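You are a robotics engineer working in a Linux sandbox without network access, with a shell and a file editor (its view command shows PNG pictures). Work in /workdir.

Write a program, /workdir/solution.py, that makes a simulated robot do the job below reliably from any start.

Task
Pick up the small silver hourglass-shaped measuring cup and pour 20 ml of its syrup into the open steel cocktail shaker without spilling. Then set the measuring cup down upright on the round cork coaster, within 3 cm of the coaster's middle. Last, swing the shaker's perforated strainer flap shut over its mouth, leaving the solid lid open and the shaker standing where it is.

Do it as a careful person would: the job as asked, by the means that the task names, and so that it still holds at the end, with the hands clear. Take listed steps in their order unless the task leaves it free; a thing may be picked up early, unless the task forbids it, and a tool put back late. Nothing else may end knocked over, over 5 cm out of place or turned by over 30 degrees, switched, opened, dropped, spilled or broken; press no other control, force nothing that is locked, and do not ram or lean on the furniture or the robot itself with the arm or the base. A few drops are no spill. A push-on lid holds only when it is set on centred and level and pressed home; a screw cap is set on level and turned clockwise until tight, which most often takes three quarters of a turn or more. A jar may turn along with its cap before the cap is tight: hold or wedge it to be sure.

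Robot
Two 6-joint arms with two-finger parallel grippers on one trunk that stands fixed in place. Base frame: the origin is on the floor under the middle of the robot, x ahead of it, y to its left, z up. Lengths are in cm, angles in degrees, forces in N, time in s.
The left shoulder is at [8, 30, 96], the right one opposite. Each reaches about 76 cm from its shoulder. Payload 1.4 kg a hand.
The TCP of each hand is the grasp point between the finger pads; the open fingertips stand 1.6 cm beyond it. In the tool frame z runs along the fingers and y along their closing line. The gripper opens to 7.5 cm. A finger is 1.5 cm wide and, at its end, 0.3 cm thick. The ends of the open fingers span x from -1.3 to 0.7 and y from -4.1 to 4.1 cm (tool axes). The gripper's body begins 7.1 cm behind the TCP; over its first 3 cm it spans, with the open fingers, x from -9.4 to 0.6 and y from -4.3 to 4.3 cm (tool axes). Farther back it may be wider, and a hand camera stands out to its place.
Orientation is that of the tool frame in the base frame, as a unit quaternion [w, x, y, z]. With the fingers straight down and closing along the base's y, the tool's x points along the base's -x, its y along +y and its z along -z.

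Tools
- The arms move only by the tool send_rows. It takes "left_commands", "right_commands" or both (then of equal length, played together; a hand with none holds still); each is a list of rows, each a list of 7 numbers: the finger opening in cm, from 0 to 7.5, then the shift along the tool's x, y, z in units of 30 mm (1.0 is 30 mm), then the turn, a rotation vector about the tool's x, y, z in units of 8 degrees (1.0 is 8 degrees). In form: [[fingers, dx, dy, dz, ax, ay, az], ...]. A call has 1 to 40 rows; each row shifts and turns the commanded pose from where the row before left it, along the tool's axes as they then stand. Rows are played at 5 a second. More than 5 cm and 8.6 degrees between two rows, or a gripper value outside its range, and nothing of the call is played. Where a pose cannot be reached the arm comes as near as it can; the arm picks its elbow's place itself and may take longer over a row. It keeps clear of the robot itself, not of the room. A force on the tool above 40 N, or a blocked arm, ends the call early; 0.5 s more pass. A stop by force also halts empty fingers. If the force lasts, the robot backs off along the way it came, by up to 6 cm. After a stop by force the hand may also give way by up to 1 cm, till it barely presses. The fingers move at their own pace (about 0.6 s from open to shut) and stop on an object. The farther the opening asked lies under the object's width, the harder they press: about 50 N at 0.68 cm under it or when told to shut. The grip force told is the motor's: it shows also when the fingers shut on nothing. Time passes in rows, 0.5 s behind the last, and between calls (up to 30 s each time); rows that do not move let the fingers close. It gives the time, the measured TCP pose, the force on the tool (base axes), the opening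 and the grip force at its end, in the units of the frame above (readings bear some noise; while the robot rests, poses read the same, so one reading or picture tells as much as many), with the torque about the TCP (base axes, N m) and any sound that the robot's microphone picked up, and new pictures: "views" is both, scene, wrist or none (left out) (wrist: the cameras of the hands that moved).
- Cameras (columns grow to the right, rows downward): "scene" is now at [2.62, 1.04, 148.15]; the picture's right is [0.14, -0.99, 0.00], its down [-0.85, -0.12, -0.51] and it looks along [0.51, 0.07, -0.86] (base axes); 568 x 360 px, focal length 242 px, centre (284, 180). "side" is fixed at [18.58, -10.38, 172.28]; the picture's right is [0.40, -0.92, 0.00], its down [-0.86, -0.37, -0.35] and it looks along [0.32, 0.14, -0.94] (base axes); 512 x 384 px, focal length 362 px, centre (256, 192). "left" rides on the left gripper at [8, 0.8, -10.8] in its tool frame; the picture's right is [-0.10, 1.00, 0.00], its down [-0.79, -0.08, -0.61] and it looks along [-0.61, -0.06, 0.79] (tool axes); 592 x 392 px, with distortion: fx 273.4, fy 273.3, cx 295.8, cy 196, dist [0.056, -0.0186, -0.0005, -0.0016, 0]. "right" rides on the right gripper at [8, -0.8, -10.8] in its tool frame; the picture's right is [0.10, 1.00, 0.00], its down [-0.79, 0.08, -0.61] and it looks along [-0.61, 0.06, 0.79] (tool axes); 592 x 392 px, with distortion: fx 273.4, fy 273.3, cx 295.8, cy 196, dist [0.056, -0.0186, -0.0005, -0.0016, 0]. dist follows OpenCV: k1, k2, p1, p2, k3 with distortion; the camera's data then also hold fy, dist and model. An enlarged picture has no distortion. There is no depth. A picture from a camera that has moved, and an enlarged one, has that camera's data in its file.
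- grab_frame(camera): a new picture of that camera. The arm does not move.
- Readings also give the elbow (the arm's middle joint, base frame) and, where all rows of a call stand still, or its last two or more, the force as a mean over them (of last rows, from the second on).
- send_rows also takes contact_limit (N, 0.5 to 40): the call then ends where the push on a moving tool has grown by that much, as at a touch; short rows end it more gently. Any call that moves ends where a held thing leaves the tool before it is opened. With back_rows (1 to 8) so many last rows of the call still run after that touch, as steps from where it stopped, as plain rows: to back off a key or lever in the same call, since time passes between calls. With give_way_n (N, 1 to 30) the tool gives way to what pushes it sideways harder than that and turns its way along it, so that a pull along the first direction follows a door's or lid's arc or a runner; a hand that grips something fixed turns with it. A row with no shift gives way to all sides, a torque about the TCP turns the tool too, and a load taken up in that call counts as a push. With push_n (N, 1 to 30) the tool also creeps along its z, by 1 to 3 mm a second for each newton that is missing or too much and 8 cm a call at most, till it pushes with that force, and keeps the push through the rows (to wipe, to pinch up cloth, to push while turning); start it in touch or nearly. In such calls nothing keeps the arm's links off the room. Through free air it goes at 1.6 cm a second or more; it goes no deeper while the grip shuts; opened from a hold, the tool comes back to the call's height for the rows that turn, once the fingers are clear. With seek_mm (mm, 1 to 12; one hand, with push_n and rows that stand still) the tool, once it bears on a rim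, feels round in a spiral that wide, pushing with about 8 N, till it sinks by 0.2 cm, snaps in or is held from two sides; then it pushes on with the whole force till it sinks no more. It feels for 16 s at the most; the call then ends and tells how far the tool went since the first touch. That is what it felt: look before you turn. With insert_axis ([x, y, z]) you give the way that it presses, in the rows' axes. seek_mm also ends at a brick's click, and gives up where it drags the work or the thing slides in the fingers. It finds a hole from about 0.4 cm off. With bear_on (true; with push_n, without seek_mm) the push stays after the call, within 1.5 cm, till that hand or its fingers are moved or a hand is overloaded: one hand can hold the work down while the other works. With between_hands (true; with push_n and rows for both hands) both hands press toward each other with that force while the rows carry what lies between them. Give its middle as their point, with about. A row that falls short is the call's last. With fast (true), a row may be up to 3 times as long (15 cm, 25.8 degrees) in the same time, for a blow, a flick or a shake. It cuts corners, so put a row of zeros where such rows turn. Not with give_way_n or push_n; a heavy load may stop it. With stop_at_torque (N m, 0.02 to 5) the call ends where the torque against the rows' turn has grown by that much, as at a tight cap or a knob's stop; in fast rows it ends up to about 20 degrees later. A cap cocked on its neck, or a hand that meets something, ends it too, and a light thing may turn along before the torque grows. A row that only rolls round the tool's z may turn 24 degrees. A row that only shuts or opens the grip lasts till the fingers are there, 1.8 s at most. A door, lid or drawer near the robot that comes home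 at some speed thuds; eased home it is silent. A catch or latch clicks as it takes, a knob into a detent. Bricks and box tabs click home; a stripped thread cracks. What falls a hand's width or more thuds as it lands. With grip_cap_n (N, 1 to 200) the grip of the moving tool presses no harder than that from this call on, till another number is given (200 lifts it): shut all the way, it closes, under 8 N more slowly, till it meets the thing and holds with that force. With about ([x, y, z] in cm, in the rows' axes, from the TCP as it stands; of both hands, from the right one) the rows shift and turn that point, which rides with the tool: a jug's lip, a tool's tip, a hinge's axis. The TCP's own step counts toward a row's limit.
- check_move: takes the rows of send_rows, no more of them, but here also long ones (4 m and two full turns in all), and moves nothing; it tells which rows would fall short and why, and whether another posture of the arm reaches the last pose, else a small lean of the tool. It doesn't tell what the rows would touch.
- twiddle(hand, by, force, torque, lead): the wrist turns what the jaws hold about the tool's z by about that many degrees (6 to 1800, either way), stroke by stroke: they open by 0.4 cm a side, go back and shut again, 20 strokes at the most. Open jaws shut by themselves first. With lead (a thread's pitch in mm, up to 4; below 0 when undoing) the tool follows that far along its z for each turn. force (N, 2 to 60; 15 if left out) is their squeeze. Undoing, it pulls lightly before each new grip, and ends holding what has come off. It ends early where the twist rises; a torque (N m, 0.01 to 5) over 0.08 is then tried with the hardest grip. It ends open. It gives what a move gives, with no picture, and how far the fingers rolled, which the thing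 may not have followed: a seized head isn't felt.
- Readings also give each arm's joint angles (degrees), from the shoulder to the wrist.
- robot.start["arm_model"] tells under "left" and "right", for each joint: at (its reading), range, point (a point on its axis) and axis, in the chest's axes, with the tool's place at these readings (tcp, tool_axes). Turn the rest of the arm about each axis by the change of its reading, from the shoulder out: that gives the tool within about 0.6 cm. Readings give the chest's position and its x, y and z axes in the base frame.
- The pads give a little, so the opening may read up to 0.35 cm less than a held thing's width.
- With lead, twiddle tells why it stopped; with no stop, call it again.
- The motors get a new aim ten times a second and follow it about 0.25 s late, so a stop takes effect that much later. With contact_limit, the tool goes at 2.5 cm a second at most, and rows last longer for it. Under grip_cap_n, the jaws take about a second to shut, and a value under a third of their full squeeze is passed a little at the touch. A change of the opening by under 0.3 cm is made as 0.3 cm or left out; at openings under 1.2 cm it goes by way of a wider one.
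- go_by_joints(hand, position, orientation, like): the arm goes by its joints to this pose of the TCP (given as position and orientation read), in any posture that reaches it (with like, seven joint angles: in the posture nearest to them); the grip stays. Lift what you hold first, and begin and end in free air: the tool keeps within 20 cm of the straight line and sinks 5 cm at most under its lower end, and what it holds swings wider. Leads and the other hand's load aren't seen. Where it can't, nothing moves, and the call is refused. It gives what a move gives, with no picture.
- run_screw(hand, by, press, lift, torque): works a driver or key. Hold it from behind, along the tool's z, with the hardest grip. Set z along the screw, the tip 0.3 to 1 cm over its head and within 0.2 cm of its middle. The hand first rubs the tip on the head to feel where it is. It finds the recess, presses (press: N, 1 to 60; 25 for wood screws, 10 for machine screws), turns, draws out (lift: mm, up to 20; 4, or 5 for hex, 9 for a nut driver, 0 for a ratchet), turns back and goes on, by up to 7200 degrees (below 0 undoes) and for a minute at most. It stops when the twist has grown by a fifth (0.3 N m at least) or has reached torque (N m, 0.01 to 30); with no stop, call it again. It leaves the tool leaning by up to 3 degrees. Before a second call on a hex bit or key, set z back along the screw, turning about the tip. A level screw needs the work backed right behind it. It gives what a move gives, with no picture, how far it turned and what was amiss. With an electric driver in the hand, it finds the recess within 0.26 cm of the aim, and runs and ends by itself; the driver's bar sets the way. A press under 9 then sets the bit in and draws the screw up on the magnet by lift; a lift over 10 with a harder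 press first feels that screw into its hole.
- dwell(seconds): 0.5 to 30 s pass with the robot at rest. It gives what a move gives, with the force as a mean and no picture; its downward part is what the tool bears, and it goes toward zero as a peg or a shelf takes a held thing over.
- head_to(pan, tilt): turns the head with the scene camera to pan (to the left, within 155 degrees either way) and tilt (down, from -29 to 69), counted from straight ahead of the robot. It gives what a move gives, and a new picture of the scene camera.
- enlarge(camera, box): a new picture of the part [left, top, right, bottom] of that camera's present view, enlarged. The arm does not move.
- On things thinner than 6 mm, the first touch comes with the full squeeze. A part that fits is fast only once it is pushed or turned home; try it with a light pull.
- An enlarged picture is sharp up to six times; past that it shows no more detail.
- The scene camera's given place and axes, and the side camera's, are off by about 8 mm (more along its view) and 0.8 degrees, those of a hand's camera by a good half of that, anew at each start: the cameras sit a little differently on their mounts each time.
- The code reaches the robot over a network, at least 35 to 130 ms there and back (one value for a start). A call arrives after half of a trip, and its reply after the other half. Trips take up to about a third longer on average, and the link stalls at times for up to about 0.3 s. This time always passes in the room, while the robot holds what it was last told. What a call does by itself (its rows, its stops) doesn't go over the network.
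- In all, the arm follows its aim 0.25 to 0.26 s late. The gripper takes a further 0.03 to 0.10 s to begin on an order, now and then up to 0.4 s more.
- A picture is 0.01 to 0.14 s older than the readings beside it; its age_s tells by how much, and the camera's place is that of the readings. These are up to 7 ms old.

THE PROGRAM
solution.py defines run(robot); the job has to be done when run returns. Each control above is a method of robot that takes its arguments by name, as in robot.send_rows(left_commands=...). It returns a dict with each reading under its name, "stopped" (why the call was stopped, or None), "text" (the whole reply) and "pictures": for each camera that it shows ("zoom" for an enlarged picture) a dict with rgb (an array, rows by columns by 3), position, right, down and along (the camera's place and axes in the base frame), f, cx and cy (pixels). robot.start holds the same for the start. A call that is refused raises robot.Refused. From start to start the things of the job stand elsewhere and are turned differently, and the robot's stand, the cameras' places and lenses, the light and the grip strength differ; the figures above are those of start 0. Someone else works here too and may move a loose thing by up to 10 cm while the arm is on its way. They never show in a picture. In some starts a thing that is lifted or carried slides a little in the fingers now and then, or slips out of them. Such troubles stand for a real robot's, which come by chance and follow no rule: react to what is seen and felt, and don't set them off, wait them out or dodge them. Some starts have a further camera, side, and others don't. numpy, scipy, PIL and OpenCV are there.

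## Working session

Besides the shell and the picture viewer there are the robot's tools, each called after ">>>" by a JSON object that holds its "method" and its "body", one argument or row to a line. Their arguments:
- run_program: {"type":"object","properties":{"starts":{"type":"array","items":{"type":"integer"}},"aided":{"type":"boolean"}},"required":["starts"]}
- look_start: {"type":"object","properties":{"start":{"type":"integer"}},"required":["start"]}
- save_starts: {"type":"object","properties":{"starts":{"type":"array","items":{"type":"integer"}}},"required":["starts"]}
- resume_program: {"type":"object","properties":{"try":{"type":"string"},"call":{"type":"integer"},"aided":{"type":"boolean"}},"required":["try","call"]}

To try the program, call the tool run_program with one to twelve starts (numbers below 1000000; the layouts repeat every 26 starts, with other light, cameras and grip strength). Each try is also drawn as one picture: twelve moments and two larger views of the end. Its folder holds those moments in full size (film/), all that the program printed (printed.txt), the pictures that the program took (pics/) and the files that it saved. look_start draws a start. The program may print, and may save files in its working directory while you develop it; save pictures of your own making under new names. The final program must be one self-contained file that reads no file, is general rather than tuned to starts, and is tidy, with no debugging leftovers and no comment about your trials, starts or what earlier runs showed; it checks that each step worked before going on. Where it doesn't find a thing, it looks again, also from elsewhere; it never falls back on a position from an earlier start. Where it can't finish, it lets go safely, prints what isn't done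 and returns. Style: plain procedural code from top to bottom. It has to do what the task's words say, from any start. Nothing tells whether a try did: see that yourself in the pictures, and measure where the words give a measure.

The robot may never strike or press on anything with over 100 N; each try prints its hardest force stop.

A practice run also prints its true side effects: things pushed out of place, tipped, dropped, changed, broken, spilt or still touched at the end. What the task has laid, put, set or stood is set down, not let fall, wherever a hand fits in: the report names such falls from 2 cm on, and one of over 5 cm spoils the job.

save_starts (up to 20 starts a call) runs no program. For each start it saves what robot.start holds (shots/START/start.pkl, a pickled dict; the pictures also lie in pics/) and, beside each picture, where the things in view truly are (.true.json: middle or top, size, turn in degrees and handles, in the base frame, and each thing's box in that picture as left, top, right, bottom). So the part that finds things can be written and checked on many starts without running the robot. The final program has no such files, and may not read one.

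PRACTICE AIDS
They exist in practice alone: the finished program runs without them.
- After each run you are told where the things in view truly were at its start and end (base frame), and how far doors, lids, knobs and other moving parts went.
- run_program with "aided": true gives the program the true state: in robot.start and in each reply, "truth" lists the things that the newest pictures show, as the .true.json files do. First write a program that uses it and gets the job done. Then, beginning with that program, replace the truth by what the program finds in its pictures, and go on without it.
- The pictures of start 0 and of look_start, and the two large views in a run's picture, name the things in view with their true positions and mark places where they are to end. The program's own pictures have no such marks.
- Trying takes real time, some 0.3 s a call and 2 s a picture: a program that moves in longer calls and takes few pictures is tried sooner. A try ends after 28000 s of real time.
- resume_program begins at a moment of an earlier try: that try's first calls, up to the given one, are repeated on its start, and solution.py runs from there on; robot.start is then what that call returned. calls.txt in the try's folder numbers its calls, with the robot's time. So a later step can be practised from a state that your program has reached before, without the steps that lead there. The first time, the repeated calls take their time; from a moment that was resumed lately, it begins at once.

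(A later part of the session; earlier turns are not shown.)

>>> {"method": "run_program", "body": {
  "starts": [530831,959858,313144,180784,978505,325323,639733,171227,938498,112165,966856,106768],
  "aided": false
}}

```text
start 530831: the program ran to its end; ended at 290 s after 238 calls; force stops 0; side effects: none; picture: runs/046_start530831/film.png
truly, at the start (base frame, cm): jigger middle [43.5, 9.8, 76.4], turned -70.0 degrees; left cocktail shaker middle [65.1, 13.5, 79.9], turned -18.0 degrees; coaster middle [66.9, -7.4, 72.3], turned 48.0 degrees; left cocktail shaker strainer middle [69.1, 13.8, 92.5], turned to 102.0 degrees (shut 0.0, open 104.0); shot glass middle [58.2, 22.8, 75.0], turned 45.0 degrees; left cocktail shaker lid middle [61.5, 16.9, 91.9], turned to 102.1 degrees (shut 0.0, open 104.0); glasswasher start button middle [54.4, -26.2, 64.1], slid to -0.0 (shut 0.0, open 0.2); glasswasher program dial middle [35.4, -8.4, 64.7], turned to 0.0 degrees (shut 0.0, open 240.0); glasswasher power button middle [29.0, -0.7, 64.1], slid to -0.0 (shut 0.0, open 0.2)
truly, at the end (base frame, cm): jigger middle [67.4, -7.2, 77.0], turned -70.0 degrees; left cocktail shaker middle [65.1, 13.5, 79.9], turned -18.0 degrees; coaster middle [66.9, -7.4, 72.3], turned 48.0 degrees; left cocktail shaker strainer middle [64.1, 11.7, 87.5], turned to -0.0 degrees (shut 0.0, open 104.0); left cocktail shaker lid middle [61.5, 16.9, 91.8], turned to 103.3 degrees (shut 0.0, open 104.0); shot glass middle [58.2, 22.8, 75.0], turned 45.0 degrees; glasswasher program dial middle [35.4, -8.4, 64.7], turned to 0.0 degrees (shut 0.0, open 240.0); glasswasher start button middle [54.4, -26.2, 64.1], slid to -0.0 (shut 0.0, open 0.2)
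truly, parts that move: left cocktail shaker strainer turns from 0 (shut) to 104 (open) degrees: 102 at the start, -0 to 102.1 on the way, -0 at the end; left cocktail shaker lid turns from 0 (shut) to 104 (open) degrees: 102.1 at the start, 102.1 to 103.3 on the way, 103.3 at the end; glasswasher start button slides from 0 (shut) to 2 (open) mm: -0 at the start, -0 to -0 on the way, -0 at the end; glasswasher program dial turns from 0 (shut) to 240 (open) degrees: 0 at the start, 0 to 0 on the way, 0 at the end; glasswasher power button slides from 0 (shut) to 2 (open) mm: -0 at the start, -0 to -0 on the way, -0 at the end; glasswasher door turns from 0 (shut) to 88 (open) degrees: -0 at the start, -0 to -0 on the way, -0 at the end; machine isolator switch turns from 0 (shut) to 90 (open) degrees: 90 at the start, 90 to 90 on the way, 90 at the end
Poured 19.6 ml of 25.0 ml.
Done.

start 959858: the program ran to its end; ended at 347 s after 276 calls; force stops 0; side effects: none; picture: runs/046_start959858/film.png
truly, at the start (base frame, cm): jigger middle [37.1, 3.9, 76.4], turned 82.0 degrees; left cocktail shaker middle [75.1, 13.4, 79.9], turned -2.0 degrees; coaster middle [64.1, 3.7, 72.3], turned 26.0 degrees; left cocktail shaker strainer middle [78.8, 14.8, 92.5], turned to 102.0 degrees (shut 0.0, open 104.0); shot glass middle [58.8, 30.5, 75.0], turned 45.0 degrees; glasswasher start button middle [50.9, -22.6, 64.1], slid to -0.0 (shut 0.0, open 0.2); left cocktail shaker lid middle [70.7, 15.7, 91.9], turned to 102.1 degrees (shut 0.0, open 104.0); glasswasher program dial middle [31.9, -4.9, 64.7], turned to 0.0 degrees (shut 0.0, open 240.0)
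truly, at the end (base frame, cm): jigger middle [64.9, 3.2, 77.0], turned 82.0 degrees; left cocktail shaker middle [75.1, 13.4, 79.9], turned -2.0 degrees; coaster middle [64.1, 3.7, 72.3], turned 26.0 degrees; left cocktail shaker strainer middle [74.6, 11.5, 87.5], turned to -0.0 degrees (shut 0.0, open 104.0); shot glass middle [58.8, 30.5, 75.0], turned 45.0 degrees; glasswasher start button middle [50.9, -22.6, 64.1], slid to -0.0 (shut 0.0, open 0.2)
truly, parts that move: left cocktail shaker strainer turns from 0 (shut) to 104 (open) degrees: 102 at the start, 0 to 102.1 on the way, -0 at the end; glasswasher start button slides from 0 (shut) to 2 (open) mm: -0 at the start, -0 to -0 on the way, -0 at the end; left cocktail shaker lid turns from 0 (shut) to 104 (open) degrees: 102.1 at the start, 102.1 to 103.7 on the way, 103.7 at the end; glasswasher program dial turns from 0 (shut) to 240 (open) degrees: 0 at the start, 0 to 0 on the way, 0 at the end; glasswasher door turns from 0 (shut) to 88 (open) degrees: -0 at the start, -0 to -0 on the way, -0 at the end; glasswasher power button slides from 0 (shut) to 2 (open) mm: -0 at the start, -0 to -0 on the way, -0 at the end; machine isolator switch turns from 0 (shut) to 90 (open) degrees: 90 at the start, 90 to 90 on the way, 90 at the end
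Poured 20.1 ml of 24.8 ml.
Trouble: the left arm didn't get through: it fell short
Done.

start 313144: the program ran to its end; ended at 361 s after 298 calls; force stops 0; side effects: none; picture: runs/046_start313144/film.png
truly, at the start (base frame, cm): jigger middle [35.4, 2.0, 76.4], turned 130.0 degrees; left cocktail shaker middle [65.8, 10.9, 79.9], turned 162.0 degrees; coaster middle [60.0, -13.6, 72.3], turned -119.0 degrees; left cocktail shaker strainer middle [61.8, 10.6, 92.5], turned to 102.0 degrees (shut 0.0, open 104.0); shot glass middle [56.5, 21.7, 75.0], turned 45.0 degrees; glasswasher start button middle [47.4, -26.2, 64.1], slid to -0.0 (shut 0.0, open 0.2); glasswasher program dial middle [28.3, -8.4, 64.7], turned to 0.0 degrees (shut 0.0, open 240.0); left cocktail shaker lid middle [69.3, 7.5, 91.9], turned to 102.1 degrees (shut 0.0, open 104.0)
truly, at the end (base frame, cm): jigger middle [60.8, -13.4, 77.0], turned 131.0 degrees; left cocktail shaker middle [65.8, 10.9, 79.9], turned 162.0 degrees; coaster middle [60.1, -13.6, 72.3], turned -119.0 degrees; left cocktail shaker strainer middle [66.7, 12.6, 87.5], turned to -0.0 degrees (shut 0.0, open 104.0); shot glass middle [56.5, 21.7, 75.0], turned 45.0 degrees; glasswasher start button middle [47.4, -26.2, 64.1], slid to -0.0 (shut 0.0, open 0.2); glasswasher program dial middle [28.3, -8.4, 64.7], turned to 0.0 degrees (shut 0.0, open 240.0)
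truly, parts that move: left cocktail shaker strainer turns from 0 (shut) to 104 (open) degrees: 102 at the start, -0 to 102.1 on the way, -0 at the end; glasswasher start button slides from 0 (shut) to 2 (open) mm: -0 at the start, -0 to -0 on the way, -0 at the end; glasswasher program dial turns from 0 (shut) to 240 (open) degrees: 0 at the start, 0 to 0 on the way, 0 at the end; left cocktail shaker lid turns from 0 (shut) to 104 (open) degrees: 102.1 at the start, 102.1 to 103.2 on the way, 103.2 at the end; glasswasher door turns from 0 (shut) to 88 (open) degrees: -0 at the start, -0 to -0 on the way, -0 at the end; machine isolator switch turns from 0 (shut) to 90 (open) degrees: 90 at the start, 90 to 90 on the way, 90 at the end
Poured 19.6 ml of 24.3 ml.
Done.

start 180784: the program ran to its end; ended at 273 s after 231 calls; force stops 0; side effects: none; picture: runs/046_start180784/film.png
truly, at the start (base frame, cm): jigger middle [45.7, 26.5, 76.4], turned -86.0 degrees; left cocktail shaker middle [65.1, -9.2, 79.9], turned -102.0 degrees; coaster middle [37.0, -3.8, 72.3], turned 27.0 degrees; left cocktail shaker strainer middle [65.8, -13.2, 92.5], turned to 102.0 degrees (shut 0.0, open 104.0); glasswasher program dial middle [29.1, 19.0, 64.7], turned to 0.0 degrees (shut 0.0, open 240.0); glasswasher start button middle [30.0, -7.0, 64.1], slid to -0.0 (shut 0.0, open 0.2); shot glass middle [70.3, 14.1, 75.0], turned 0.0 degrees; bottle cooler door middle [34.9, -51.6, 49.8], turned to 0.0 degrees (shut 0.0, open 112.0); left cocktail shaker lid middle [68.1, -5.3, 91.9], turned to 102.1 degrees (shut 0.0, open 104.0)
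truly, at the end (base frame, cm): jigger middle [37.7, -4.5, 77.0], turned -85.0 degrees; left cocktail shaker middle [65.1, -9.2, 79.9], turned -102.0 degrees; coaster middle [37.0, -3.8, 72.3], turned 27.0 degrees; left cocktail shaker strainer middle [63.2, -8.4, 87.5], turned to -0.0 degrees (shut 0.0, open 104.0); glasswasher program dial middle [29.1, 19.0, 64.7], turned to 0.0 degrees (shut 0.0, open 240.0); glasswasher start button middle [30.0, -7.0, 64.1], slid to -0.0 (shut 0.0, open 0.2)
truly, parts that move: left cocktail shaker strainer turns from 0 (shut) to 104 (open) degrees: 102 at the start, -0 to 102.1 on the way, -0 at the end; glasswasher program dial turns from 0 (shut) to 240 (open) degrees: 0 at the start, 0 to 0 on the way, 0 at the end; glasswasher start button slides from 0 (shut) to 2 (open) mm: -0 at the start, -0 to -0 on the way, -0 at the end; bottle cooler door turns from 0 (shut) to 112 (open) degrees: 0 at the start, 0 to 0 on the way, 0 at the end; left cocktail shaker lid turns from 0 (shut) to 104 (open) degrees: 102.1 at the start, 102.1 to 102.8 on the way, 102.8 at the end; glasswasher power button slides from 0 (shut) to 2 (open) mm: -0 at the start, -0 to -0 on the way, -0 at the end; glasswasher door turns from 0 (shut) to 88 (open) degrees: -0 at the start, -0 to -0 on the way, -0 at the end; machine isolator switch turns from 0 (shut) to 90 (open) degrees: 90 at the start, 90 to 90 on the way, 90 at the end
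Poured 20.6 ml of 25.0 ml.
Done.

start 978505: the program ran to its end; ended at 289 s after 212 calls; force stops 0; side effects: none; picture: runs/046_start978505/film.png
truly, at the start (base frame, cm): jigger middle [32.4, 2.0, 76.4], turned -40.0 degrees; left cocktail shaker middle [46.6, 4.2, 79.9], turned -17.0 degrees; coaster middle [54.3, -23.1, 72.3], turned -46.0 degrees; left cocktail shaker strainer middle [50.6, 4.6, 92.5], turned to 102.0 degrees (shut 0.0, open 104.0); left cocktail shaker lid middle [43.0, 7.6, 91.9], turned to 102.1 degrees (shut 0.0, open 104.0); shot glass middle [54.1, 18.7, 75.0], turned 45.0 degrees; glasswasher start button middle [50.9, -29.7, 64.1], slid to -0.0 (shut 0.0, open 0.2); glasswasher program dial middle [31.9, -12.0, 64.7], turned to 0.0 degrees (shut 0.0, open 240.0)
truly, at the end (base frame, cm): jigger middle [55.1, -22.7, 77.0], turned 69.0 degrees; left cocktail shaker middle [45.9, 4.4, 79.9], turned -24.0 degrees; coaster middle [54.3, -23.0, 72.3], turned -46.0 degrees; left cocktail shaker strainer middle [44.7, 2.8, 87.5], turned to -0.0 degrees (shut 0.0, open 104.0); left cocktail shaker lid middle [42.7, 8.3, 91.8], turned to 103.7 degrees (shut 0.0, open 104.0); shot glass middle [54.1, 18.7, 75.0], turned 45.0 degrees; glasswasher start button middle [50.9, -29.7, 64.1], slid to -0.0 (shut 0.0, open 0.2); glasswasher program dial middle [31.9, -12.0, 64.7], turned to 0.0 degrees (shut 0.0, open 240.0); glasswasher power button middle [25.4, -4.3, 64.1], slid to -0.0 (shut 0.0, open 0.2)
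truly, parts that move: left cocktail shaker strainer turns from 0 (shut) to 104 (open) degrees: 102 at the start, -0 to 102.1 on the way, -0 at the end; left cocktail shaker lid turns from 0 (shut) to 104 (open) degrees: 102.1 at the start, 102.1 to 103.7 on the way, 103.7 at the end; glasswasher start button slides from 0 (shut) to 2 (open) mm: -0 at the start, -0 to -0 on the way, -0 at the end; glasswasher program dial turns from 0 (shut) to 240 (open) degrees: 0 at the start, 0 to 0 on the way, 0 at the end; glasswasher power button slides from 0 (shut) to 2 (open) mm: -0 at the start, -0 to -0 on the way, -0 at the end; glasswasher door turns from 0 (shut) to 88 (open) degrees: -0 at the start, -0 to -0 on the way, -0 at the end; machine isolator switch turns from 0 (shut) to 90 (open) degrees: 90 at the start, 90 to 90 on the way, 90 at the end
Poured 21.2 ml of 24.5 ml.
Done.

start 325323: the program ran to its end; ended at 330 s after 291 calls; force stops 0; side effects: none; picture: runs/046_start325323/film.png
truly, at the start (base frame, cm): jigger middle [46.3, 1.6, 76.4], turned -121.0 degrees; left cocktail shaker middle [66.8, 9.8, 79.9], turned 42.0 degrees; coaster middle [67.3, -7.9, 72.3], turned -127.0 degrees; left cocktail shaker strainer middle [68.5, 13.4, 92.5], turned to 102.0 degrees (shut 0.0, open 104.0); shot glass middle [61.8, 26.4, 75.0], turned 45.0 degrees; glasswasher start button middle [50.9, -29.7, 64.1], slid to -0.0 (shut 0.0, open 0.2); glasswasher program dial middle [31.9, -12.0, 64.7], turned to 0.0 degrees (shut 0.0, open 240.0); left cocktail shaker lid middle [62.1, 8.4, 91.9], turned to 102.1 degrees (shut 0.0, open 104.0)
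truly, at the end (base frame, cm): jigger middle [68.1, -7.6, 77.0], turned -123.0 degrees; left cocktail shaker middle [66.8, 9.8, 79.9], turned 42.0 degrees; coaster middle [67.3, -7.9, 72.3], turned -127.0 degrees; left cocktail shaker strainer middle [67.8, 8.1, 87.5], turned to -0.0 degrees (shut 0.0, open 104.0); shot glass middle [61.8, 26.4, 75.0], turned 45.0 degrees; glasswasher start button middle [50.9, -29.7, 64.1], slid to -0.0 (shut 0.0, open 0.2); glasswasher program dial middle [31.9, -12.0, 64.7], turned to 0.0 degrees (shut 0.0, open 240.0); left cocktail shaker lid middle [62.0, 8.4, 91.8], turned to 103.4 degrees (shut 0.0, open 104.0); glasswasher power button middle [25.4, -4.3, 64.1], slid to -0.0 (shut 0.0, open 0.2)
truly, parts that move: left cocktail shaker strainer turns from 0 (shut) to 104 (open) degrees: 102 at the start, -0 to 102.2 on the way, -0 at the end; glasswasher start button slides from 0 (shut) to 2 (open) mm: -0 at the start, -0 to -0 on the way, -0 at the end; glasswasher program dial turns from 0 (shut) to 240 (open) degrees: 0 at the start, 0 to 0 on the way, 0 at the end; left cocktail shaker lid turns from 0 (shut) to 104 (open) degrees: 102.1 at the start, 102.1 to 103.4 on the way, 103.4 at the end; glasswasher door turns from 0 (shut) to 88 (open) degrees: -0 at the start, -0 to -0 on the way, -0 at the end; machine isolator switch turns from 0 (shut) to 90 (open) degrees: 90 at the start, 90 to 90 on the way, 90 at the end; glasswasher power button slides from 0 (shut) to 2 (open) mm: -0 at the start, -0 to -0 on the way, -0 at the end
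Poured 21.5 ml of 25.1 ml.
Done.

start 639733: the program ran to its end; ended at 464 s after 381 calls; force stops 0; side effects: none; picture: runs/046_start639733/film.png
truly, at the start (base frame, cm): jigger middle [36.1, -0.4, 76.4], turned -168.0 degrees; left cocktail shaker middle [58.5, 4.3, 79.9], turned -135.0 degrees; coaster middle [59.1, -15.3, 72.3], turned 88.0 degrees; left cocktail shaker strainer middle [56.9, 0.6, 92.5], turned to 102.0 degrees (shut 0.0, open 104.0); shot glass middle [51.9, 23.6, 75.0], turned 45.0 degrees; glasswasher start button middle [50.9, -22.6, 64.1], slid to -0.0 (shut 0.0, open 0.2); left cocktail shaker lid middle [63.1, 6.0, 91.9], turned to 102.1 degrees (shut 0.0, open 104.0); glasswasher program dial middle [31.9, -4.9, 64.7], turned to 0.0 degrees (shut 0.0, open 240.0)
truly, at the end (base frame, cm): jigger middle [59.9, -15.0, 77.0], turned -168.0 degrees; left cocktail shaker middle [58.5, 4.3, 79.9], turned -135.0 degrees; coaster middle [59.1, -15.3, 72.3], turned 88.0 degrees; left cocktail shaker strainer middle [57.4, 6.0, 87.5], turned to -0.0 degrees (shut 0.0, open 104.0); shot glass middle [51.9, 23.6, 75.0], turned 45.0 degrees; glasswasher start button middle [50.9, -22.6, 64.1], slid to -0.0 (shut 0.0, open 0.2); left cocktail shaker lid middle [63.2, 6.0, 91.8], turned to 103.8 degrees (shut 0.0, open 104.0); glasswasher program dial middle [31.9, -4.9, 64.7], turned to 0.0 degrees (shut 0.0, open 240.0)
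truly, parts that move: left cocktail shaker strainer turns from 0 (shut) to 104 (open) degrees: 102 at the start, -0 to 102.3 on the way, -0 at the end; glasswasher start button slides from 0 (shut) to 2 (open) mm: -0 at the start, -0 to -0 on the way, -0 at the end; left cocktail shaker lid turns from 0 (shut) to 104 (open) degrees: 102.1 at the start, 102.1 to 103.8 on the way, 103.8 at the end; glasswasher program dial turns from 0 (shut) to 240 (open) degrees: 0 at the start, 0 to 0 on the way, 0 at the end; glasswasher door turns from 0 (shut) to 88 (open) degrees: -0 at the start, -0 to -0 on the way, -0 at the end; glasswasher power button slides from 0 (shut) to 2 (open) mm: -0 at the start, -0 to -0 on the way, -0 at the end; machine isolator switch turns from 0 (shut) to 90 (open) degrees: 90 at the start, 90 to 90 on the way, 90 at the end
Poured 20.5 ml of 24.7 ml.
Done.

start 171227: the program ran to its end; ended at 314 s after 252 calls; force stops 0; side effects: none; picture: runs/046_start171227/film.png
truly, at the start (base frame, cm): jigger middle [51.7, 15.1, 76.4], turned 53.0 degrees; left cocktail shaker middle [59.2, 4.4, 79.9], turned -168.0 degrees; coaster middle [50.4, -12.4, 72.3], turned 104.0 degrees; left cocktail shaker strainer middle [55.8, 2.1, 92.5], turned to 102.0 degrees (shut 0.0, open 104.0); shot glass middle [62.1, 33.8, 75.0], turned 45.0 degrees; glasswasher start button middle [50.9, -22.6, 64.1], slid to -0.0 (shut 0.0, open 0.2); glasswasher program dial middle [31.9, -4.9, 64.7], turned to 0.0 degrees (shut 0.0, open 240.0); left cocktail shaker lid middle [63.9, 3.2, 91.9], turned to 102.1 degrees (shut 0.0, open 104.0)
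truly, at the end (base frame, cm): jigger middle [51.4, -11.9, 77.0], turned 128.0 degrees; left cocktail shaker middle [59.2, 4.4, 79.9], turned -168.0 degrees; coaster middle [50.4, -12.4, 72.3], turned 104.0 degrees; left cocktail shaker strainer middle [59.2, 6.4, 87.5], turned to -0.0 degrees (shut 0.0, open 104.0); shot glass middle [62.1, 33.8, 75.0], turned 45.0 degrees; glasswasher start button middle [50.9, -22.6, 64.1], slid to -0.0 (shut 0.0, open 0.2); glasswasher program dial middle [31.9, -4.9, 64.7], turned to 0.0 degrees (shut 0.0, open 240.0); glasswasher power button middle [25.4, 2.8, 64.1], slid to -0.0 (shut 0.0, open 0.2)
truly, parts that move: left cocktail shaker strainer turns from 0 (shut) to 104 (open) degrees: 102 at the start, -0 to 102.2 on the way, -0 at the end; glasswasher start button slides from 0 (shut) to 2 (open) mm: -0 at the start, -0 to -0 on the way, -0 at the end; glasswasher program dial turns from 0 (shut) to 240 (open) degrees: 0 at the start, 0 to 0 on the way, 0 at the end; left cocktail shaker lid turns from 0 (shut) to 104 (open) degrees: 102.1 at the start, 102.1 to 103.3 on the way, 103.3 at the end; glasswasher door turns from 0 (shut) to 88 (open) degrees: -0 at the start, -0 to -0 on the way, -0 at the end; machine isolator switch turns from 0 (shut) to 90 (open) degrees: 90 at the start, 90 to 90 on the way, 90 at the end; glasswasher power button slides from 0 (shut) to 2 (open) mm: -0 at the start, -0 to -0 on the way, -0 at the end
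Poured 19.8 ml of 25.2 ml.
Done.

start 938498: the program ran to its end; ended at 316 s after 264 calls; force stops 0; side effects: none; picture: runs/046_start938498/film.png
truly, at the start (base frame, cm): jigger middle [33.4, -5.1, 76.4], turned 42.0 degrees; left cocktail shaker middle [65.0, -4.3, 79.9], turned 174.0 degrees; coaster middle [45.1, 2.0, 72.3], turned -18.0 degrees; left cocktail shaker strainer middle [61.1, -5.5, 92.5], turned to 102.0 degrees (shut 0.0, open 104.0); shot glass middle [53.1, 25.1, 75.0], turned 45.0 degrees; glasswasher start button middle [50.9, -29.7, 64.1], slid to -0.0 (shut 0.0, open 0.2); glasswasher program dial middle [31.9, -12.0, 64.7], turned to 0.0 degrees (shut 0.0, open 240.0); left cocktail shaker lid middle [69.2, -6.9, 91.9], turned to 102.1 degrees (shut 0.0, open 104.0)
truly, at the end (base frame, cm): jigger middle [45.5, 2.2, 77.0], turned 30.0 degrees; left cocktail shaker middle [65.0, -4.3, 79.9], turned 174.0 degrees; coaster middle [45.1, 2.0, 72.3], turned -18.0 degrees; left cocktail shaker strainer middle [65.6, -2.5, 87.5], turned to -0.0 degrees (shut 0.0, open 104.0); shot glass middle [53.1, 25.1, 75.0], turned 45.0 degrees; glasswasher start button middle [50.9, -29.7, 64.1], slid to -0.0 (shut 0.0, open 0.2); glasswasher program dial middle [31.9, -12.0, 64.7], turned to 0.0 degrees (shut 0.0, open 240.0); glasswasher power button middle [25.4, -4.3, 64.1], slid to -0.0 (shut 0.0, open 0.2)
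truly, parts that move: left cocktail shaker strainer turns from 0 (shut) to 104 (open) degrees: 102 at the start, -0 to 102.1 on the way, -0 at the end; glasswasher start button slides from 0 (shut) to 2 (open) mm: -0 at the start, -0 to -0 on the way, -0 at the end; glasswasher program dial turns from 0 (shut) to 240 (open) degrees: 0 at the start, 0 to 0 on the way, 0 at the end; left cocktail shaker lid turns from 0 (shut) to 104 (open) degrees: 102.1 at the start, 102.1 to 102.8 on the way, 102.8 at the end; glasswasher door turns from 0 (shut) to 88 (open) degrees: -0 at the start, -0 to -0 on the way, -0 at the end; glasswasher power button slides from 0 (shut) to 2 (open) mm: -0 at the start, -0 to -0 on the way, -0 at the end; machine isolator switch turns from 0 (shut) to 90 (open) degrees: 90 at the start, 90 to 90 on the way, 90 at the end
Poured 21.5 ml of 24.8 ml.
Done.

start 112165: the program ran to its end; ended at 265 s after 219 calls; force stops 0; side effects: none; picture: runs/046_start112165/film.png
truly, at the start (base frame, cm): jigger middle [35.4, 13.3, 76.4], turned 33.0 degrees; left cocktail shaker middle [73.3, 1.4, 79.9], turned -121.0 degrees; coaster middle [51.7, -6.6, 72.3], turned 110.0 degrees; left cocktail shaker strainer middle [72.7, -2.6, 92.5], turned to 102.0 degrees (shut 0.0, open 104.0); shot glass middle [55.9, 22.3, 75.0], turned 45.0 degrees; glasswasher start button middle [47.4, -26.2, 64.1], slid to -0.0 (shut 0.0, open 0.2); glasswasher program dial middle [28.3, -8.4, 64.7], turned to 0.0 degrees (shut 0.0, open 240.0)
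truly, at the end (base frame, cm): jigger middle [52.6, -5.9, 77.0], turned 42.0 degrees; left cocktail shaker middle [73.3, 1.4, 79.9], turned -121.0 degrees; coaster middle [51.7, -6.6, 72.3], turned 110.0 degrees; left cocktail shaker strainer middle [71.8, 2.7, 87.5], turned to -0.0 degrees (shut 0.0, open 104.0); shot glass middle [55.9, 22.3, 75.0], turned 45.0 degrees; glasswasher start button middle [47.4, -26.2, 64.1], slid to -0.0 (shut 0.0, open 0.2); glasswasher program dial middle [28.3, -8.4, 64.7], turned to 0.0 degrees (shut 0.0, open 240.0)
truly, parts that move: left cocktail shaker strainer turns from 0 (shut) to 104 (open) degrees: 102 at the start, -0 to 102.1 on the way, -0 at the end; glasswasher start button slides from 0 (shut) to 2 (open) mm: -0 at the start, -0 to -0 on the way, -0 at the end; glasswasher program dial turns from 0 (shut) to 240 (open) degrees: 0 at the start, 0 to 0 on the way, 0 at the end; glasswasher door turns from 0 (shut) to 88 (open) degrees: -0 at the start, -0 to -0 on the way, -0 at the end; left cocktail shaker lid turns from 0 (shut) to 104 (open) degrees: 102.1 at the start, 102.1 to 102.8 on the way, 102.8 at the end; machine isolator switch turns from 0 (shut) to 90 (open) degrees: 90 at the start, 90 to 90 on the way, 90 at the end
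Poured 21.6 ml of 24.8 ml.
Done.

start 966856: the program ran to its end; ended at 262 s after 210 calls; force stops 0; side effects: none; picture: runs/046_start966856/film.png
truly, at the start (base frame, cm): jigger middle [42.3, 15.4, 76.4], turned 109.0 degrees; left cocktail shaker middle [70.8, 8.7, 79.9], turned 137.0 degrees; coaster middle [50.7, -4.5, 72.3], turned 136.0 degrees; left cocktail shaker strainer middle [67.1, 10.1, 92.5], turned to 102.0 degrees (shut 0.0, open 104.0); glasswasher start button middle [47.4, -26.2, 64.1], slid to -0.0 (shut 0.0, open 0.2); shot glass middle [58.9, 19.3, 75.0], turned 45.0 degrees; glasswasher program dial middle [28.3, -8.4, 64.7], turned to 0.0 degrees (shut 0.0, open 240.0); left cocktail shaker lid middle [72.6, 4.1, 91.9], turned to 102.1 degrees (shut 0.0, open 104.0)
truly, at the end (base frame, cm): jigger middle [51.4, -5.3, 77.0], turned 110.0 degrees; left cocktail shaker middle [70.8, 8.7, 79.9], turned 137.0 degrees; coaster middle [50.7, -4.5, 72.3], turned 136.0 degrees; left cocktail shaker strainer middle [72.4, 9.8, 87.5], turned to -0.0 degrees (shut 0.0, open 104.0); glasswasher start button middle [47.4, -26.2, 64.1], slid to -0.0 (shut 0.0, open 0.2); shot glass middle [58.9, 19.3, 75.0], turned 45.0 degrees; glasswasher program dial middle [28.3, -8.4, 64.7], turned to 0.0 degrees (shut 0.0, open 240.0)
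truly, parts that move: left cocktail shaker strainer turns from 0 (shut) to 104 (open) degrees: 102 at the start, -0 to 102.1 on the way, -0 at the end; glasswasher start button slides from 0 (shut) to 2 (open) mm: -0 at the start, -0 to -0 on the way, -0 at the end; glasswasher program dial turns from 0 (shut) to 240 (open) degrees: 0 at the start, 0 to 0 on the way, 0 at the end; left cocktail shaker lid turns from 0 (shut) to 104 (open) degrees: 102.1 at the start, 102.1 to 102.8 on the way, 102.8 at the end; glasswasher door turns from 0 (shut) to 88 (open) degrees: -0 at the start, -0 to -0 on the way, -0 at the end; machine isolator switch turns from 0 (shut) to 90 (open) degrees: 90 at the start, 90 to 90 on the way, 90 at the end
Poured 20.6 ml of 25.1 ml.
Done.

start 106768: the program ran to its end; ended at 346 s after 283 calls; force stops 0; side effects: none; picture: runs/046_start106768/film.png
truly, at the start (base frame, cm): jigger middle [40.5, 4.6, 76.4], turned 168.0 degrees; left cocktail shaker middle [56.2, 10.9, 79.9], turned -111.0 degrees; coaster middle [52.0, -15.8, 72.3], turned 77.0 degrees; left cocktail shaker strainer middle [56.2, 6.9, 92.5], turned to 102.0 degrees (shut 0.0, open 104.0); shot glass middle [51.0, 27.2, 75.0], turned 45.0 degrees; left cocktail shaker lid middle [59.7, 14.3, 91.9], turned to 102.1 degrees (shut 0.0, open 104.0); glasswasher start button middle [47.4, -26.2, 64.1], slid to -0.0 (shut 0.0, open 0.2); glasswasher program dial middle [28.3, -8.4, 64.7], turned to 0.0 degrees (shut 0.0, open 240.0)
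truly, at the end (base frame, cm): jigger middle [52.6, -15.4, 77.0], turned 169.0 degrees; left cocktail shaker middle [56.3, 10.9, 79.9], turned -111.0 degrees; coaster middle [52.1, -15.8, 72.3], turned 77.0 degrees; left cocktail shaker strainer middle [54.6, 12.0, 87.5], turned to -0.0 degrees (shut 0.0, open 104.0); shot glass middle [51.0, 27.2, 75.0], turned 45.0 degrees; left cocktail shaker lid middle [59.9, 14.3, 91.8], turned to 103.0 degrees (shut 0.0, open 104.0); glasswasher start button middle [47.4, -26.2, 64.1], slid to -0.0 (shut 0.0, open 0.2); glasswasher program dial middle [28.3, -8.4, 64.7], turned to 0.0 degrees (shut 0.0, open 240.0)
truly, parts that move: left cocktail shaker strainer turns from 0 (shut) to 104 (open) degrees: 102 at the start, -0 to 102.1 on the way, -0 at the end; left cocktail shaker lid turns from 0 (shut) to 104 (open) degrees: 102.1 at the start, 102.1 to 103 on the way, 103 at the end; glasswasher start button slides from 0 (shut) to 2 (open) mm: -0 at the start, -0 to -0 on the way, -0 at the end; glasswasher program dial turns from 0 (shut) to 240 (open) degrees: 0 at the start, 0 to 0 on the way, 0 at the end; glasswasher door turns from 0 (shut) to 88 (open) degrees: -0 at the start, -0 to -0 on the way, -0 at the end; machine isolator switch turns from 0 (shut) to 90 (open) degrees: 90 at the start, 90 to 90 on the way, 90 at the end
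Poured 20.8 ml of 24.9 ml.
Done.
```

View /workdir/runs/046_start978505/film.png

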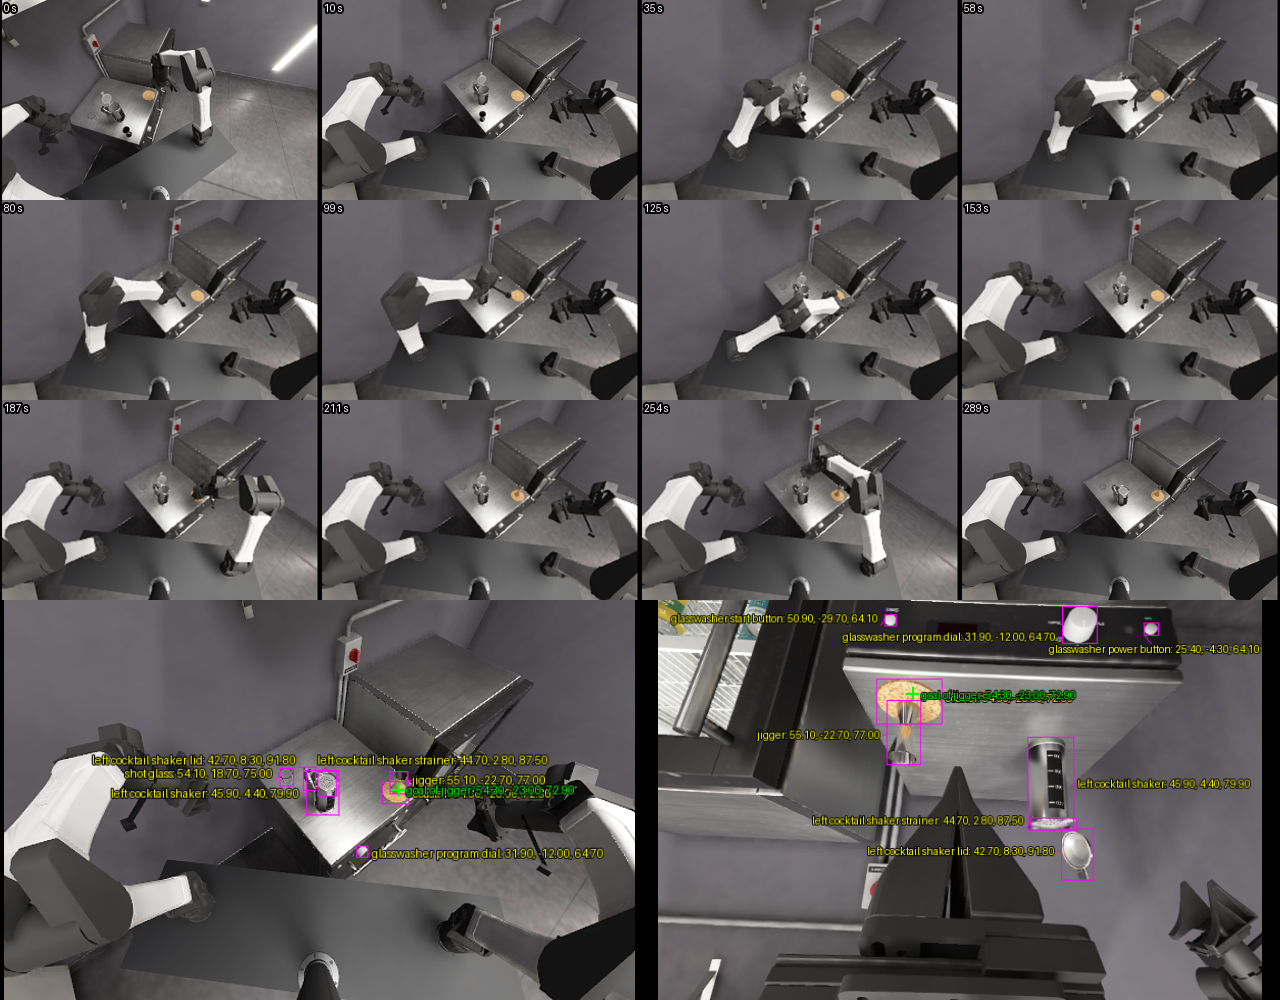

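```bash
cd /workdir && ls runs/046_start978505 | head; tail -45 runs/046_start978505/calls.txt | cut -c1-150; echo; grep -n -i "short\|stop\|reach" runs/046_start959858/calls.txt | head
```

```text
calls.txt
film
film.png
pics
printed.txt
solution.py
168 230.5 s send_rows
169 230.6 s enlarge
170 230.8 s enlarge
171 231.4 s enlarge
172 231.8 s enlarge
173 232.0 s enlarge
174 232.1 s enlarge
175 240.8 s send_rows
176 240.9 s enlarge
177 241.1 s enlarge
178 241.6 s enlarge
179 244.9 s send_rows
180 246.2 s send_rows
181 248.0 s send_rows
182 249.2 s send_rows
183 250.2 s send_rows
184 251.2 s send_rows
185 252.2 s send_rows
186 254.0 s send_rows
187 255.8 s send_rows
188 257.6 s send_rows
189 259.4 s send_rows
190 261.2 s send_rows
191 262.8 s send_rows
192 264.2 s send_rows
193 265.6 s send_rows
194 266.6 s send_rows
195 268.0 s send_rows
196 269.4 s send_rows
197 270.6 s send_rows
198 271.6 s send_rows
199 272.6 s send_rows
200 273.6 s send_rows
201 274.6 s send_rows
202 275.6 s send_rows
203 276.6 s send_rows
204 277.6 s send_rows
205 278.6 s send_rows
206 279.6 s send_rows
207 283.0 s send_rows
208 288.1 s send_rows
209 288.2 s enlarge
210 288.6 s enlarge
211 288.9 s enlarge
212 289.2 s enlarge
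```

```bash
cd /workdir; grep -h "^Poured" runs/04[0-9]_*/printed.txt | awk '{print $2, $5}' | tr '\n' ';'
```

```text
21.3 24.9;19.4 25.1;20.6 24.7;19.5 25.1;21.1 25.2;20.6 24.9;19.2 25.2;19.4 24.7;21.1 24.7;19.7 24.8;20.4 25.5;20.5 25.0;19.9 25.0;20.6 25.0;20.8 24.9;21.6 24.8;19.8 25.2;20.6 25.0;19.6 24.3;21.5 25.1;19.6 25.0;20.5 24.7;21.5 24.8;20.1 24.8;20.6 25.1;21.2 24.5;
```

```bash
cd /workdir && for d in runs/03[7-9]_* runs/04[0145]_*; do [ -f $d/log.txt ] && echo "$d $(grep -h ' content ' $d/log.txt | awk '{print $3}' | tr '\n' ' ') | $(grep -h ' tilt ' $d/log.txt | tail -1 | cut -d' ' -f3-)"; done | sed 's/runs\///' | cut -c1-110
```

```text
037_start12 24.93 6.65 4.87  | 71.66 71.35
037_start16 24.84 5.19  | 69.29 69.28
037_start18 24.38  | 70.15 69.96
037_start4004 26.03 5.84  | 67.02 66.83
037_start4454 25.21 4.06  | 68.59 69.09
037_start5 25.50  | 68.05 68.17
037_start7 24.98 4.34  | 69.04 68.98
037_start8 24.88 4.15  | 69.23 68.95
038_start18 24.86 4.37  | 69.25 68.88
038_start27 20.27 0.43  | 82.22 82.34
038_start32 26.80 6.53  | 65.55 65.74
038_start37 25.79 5.57  | 67.48 67.60
038_start39 25.03 4.44  | 68.94 68.93
038_start45 24.94 4.75  | 69.11 69.08
038_start46 26.45 6.16  | 66.22 66.22
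038_start47 24.63  | 69.69 69.81
038_start5 25.70 6.32  | 67.65 67.32
038_start50 25.08 4.68  | 68.85 68.69
039_start24 25.24 5.99  | 68.54 68.37
039_start26 25.96 7.02  | 67.16 66.76
039_start27 24.81 4.49  | 69.35 68.91
039_start28 25.13 5.29  | 68.75 68.17
039_start29 25.25 5.08  | 68.53 68.74
039_start30 25.02 6.40  | 68.96 68.44
039_start35 25.17 5.49  | 68.68 68.84
039_start36 24.99 5.81  | 69.01 68.98
039_start40 24.99 6.58 5.24  | 71.36 70.99
039_start41 25.12 5.09  | 68.77 68.57
039_start47 24.62 5.40  | 69.70 69.60
039_start49 26.45 6.08  | 66.23 66.16
040_start205907 24.81 4.30  | 70.60 70.68
040_start232126 24.96 5.01  | 70.32 70.42
040_start251003 25.31 5.26  | 69.71 69.64
040_start381910 25.04 6.03 4.96  | 71.61 71.60
040_start498668 24.93 4.25  | 70.38 69.69
040_start681105 24.94 4.80  | 70.37 69.98
040_start719387 24.90 5.38  | 70.44 70.53
040_start84560 24.51 3.32  | 71.14 71.14
040_start89679 24.86 5.71  | 70.50 70.63
040_start926502 23.95 4.46  | 72.14 72.08
040_start953713 24.29 4.19  | 71.53 72.14
040_start978013 25.35 24.90 3.83  | 70.44 70.23
041_start0 24.65 24.67 24.72 4.60  | 70.76 70.68
041_start10 24.85 24.83 24.84 4.16  | 70.55 70.39
041_start15 25.06 25.03 25.07 4.11  | 70.12 70.02
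041_start16 24.74 24.74 24.71 3.61  | 70.77 70.42
041_start17 25.26 25.26 25.26 5.16  | 69.79 69.73
041_start21 24.47 24.67 5.22  | 70.86 70.22
041_start3 24.56 24.55 24.57 3.59  | 71.02 70.68
041_start6 25.41 25.50 25.49 None  | 69.37 69.21
044_start1 24.94 3.69  | 70.36 69.94
044_start12 25.07 5.64  | 70.13 69.72
044_start2 24.66 4.07  | 70.86 70.84
044_start20 25.09 5.56  | 70.09 69.89
044_start23 25.16 4.05  | 69.96 69.52
044_start24 24.95 4.38  | 70.35 70.79
044_start25 25.24 25.22 25.21 5.98  | 69.88 69.55
044_start8 24.70 5.34  | 70.79 70.96
045_start26 24.70 25.16 3.55  | 70.79 69.98
045_start29 24.82 24.72 5.11  | 70.57 70.42
045_start32 25.04 24.83 None  | 70.18 70.24
045_start35 25.47 24.97 6.39 5.10  | 70.73 70.46
045_start36 24.97 24.95 5.95 4.47  | 71.71 71.22
045_start40 24.97 24.58 5.06  | 70.31 69.87
045_start45 24.90  | 
045_start46 25.01 25.16 4.38  | 70.24 69.93
```

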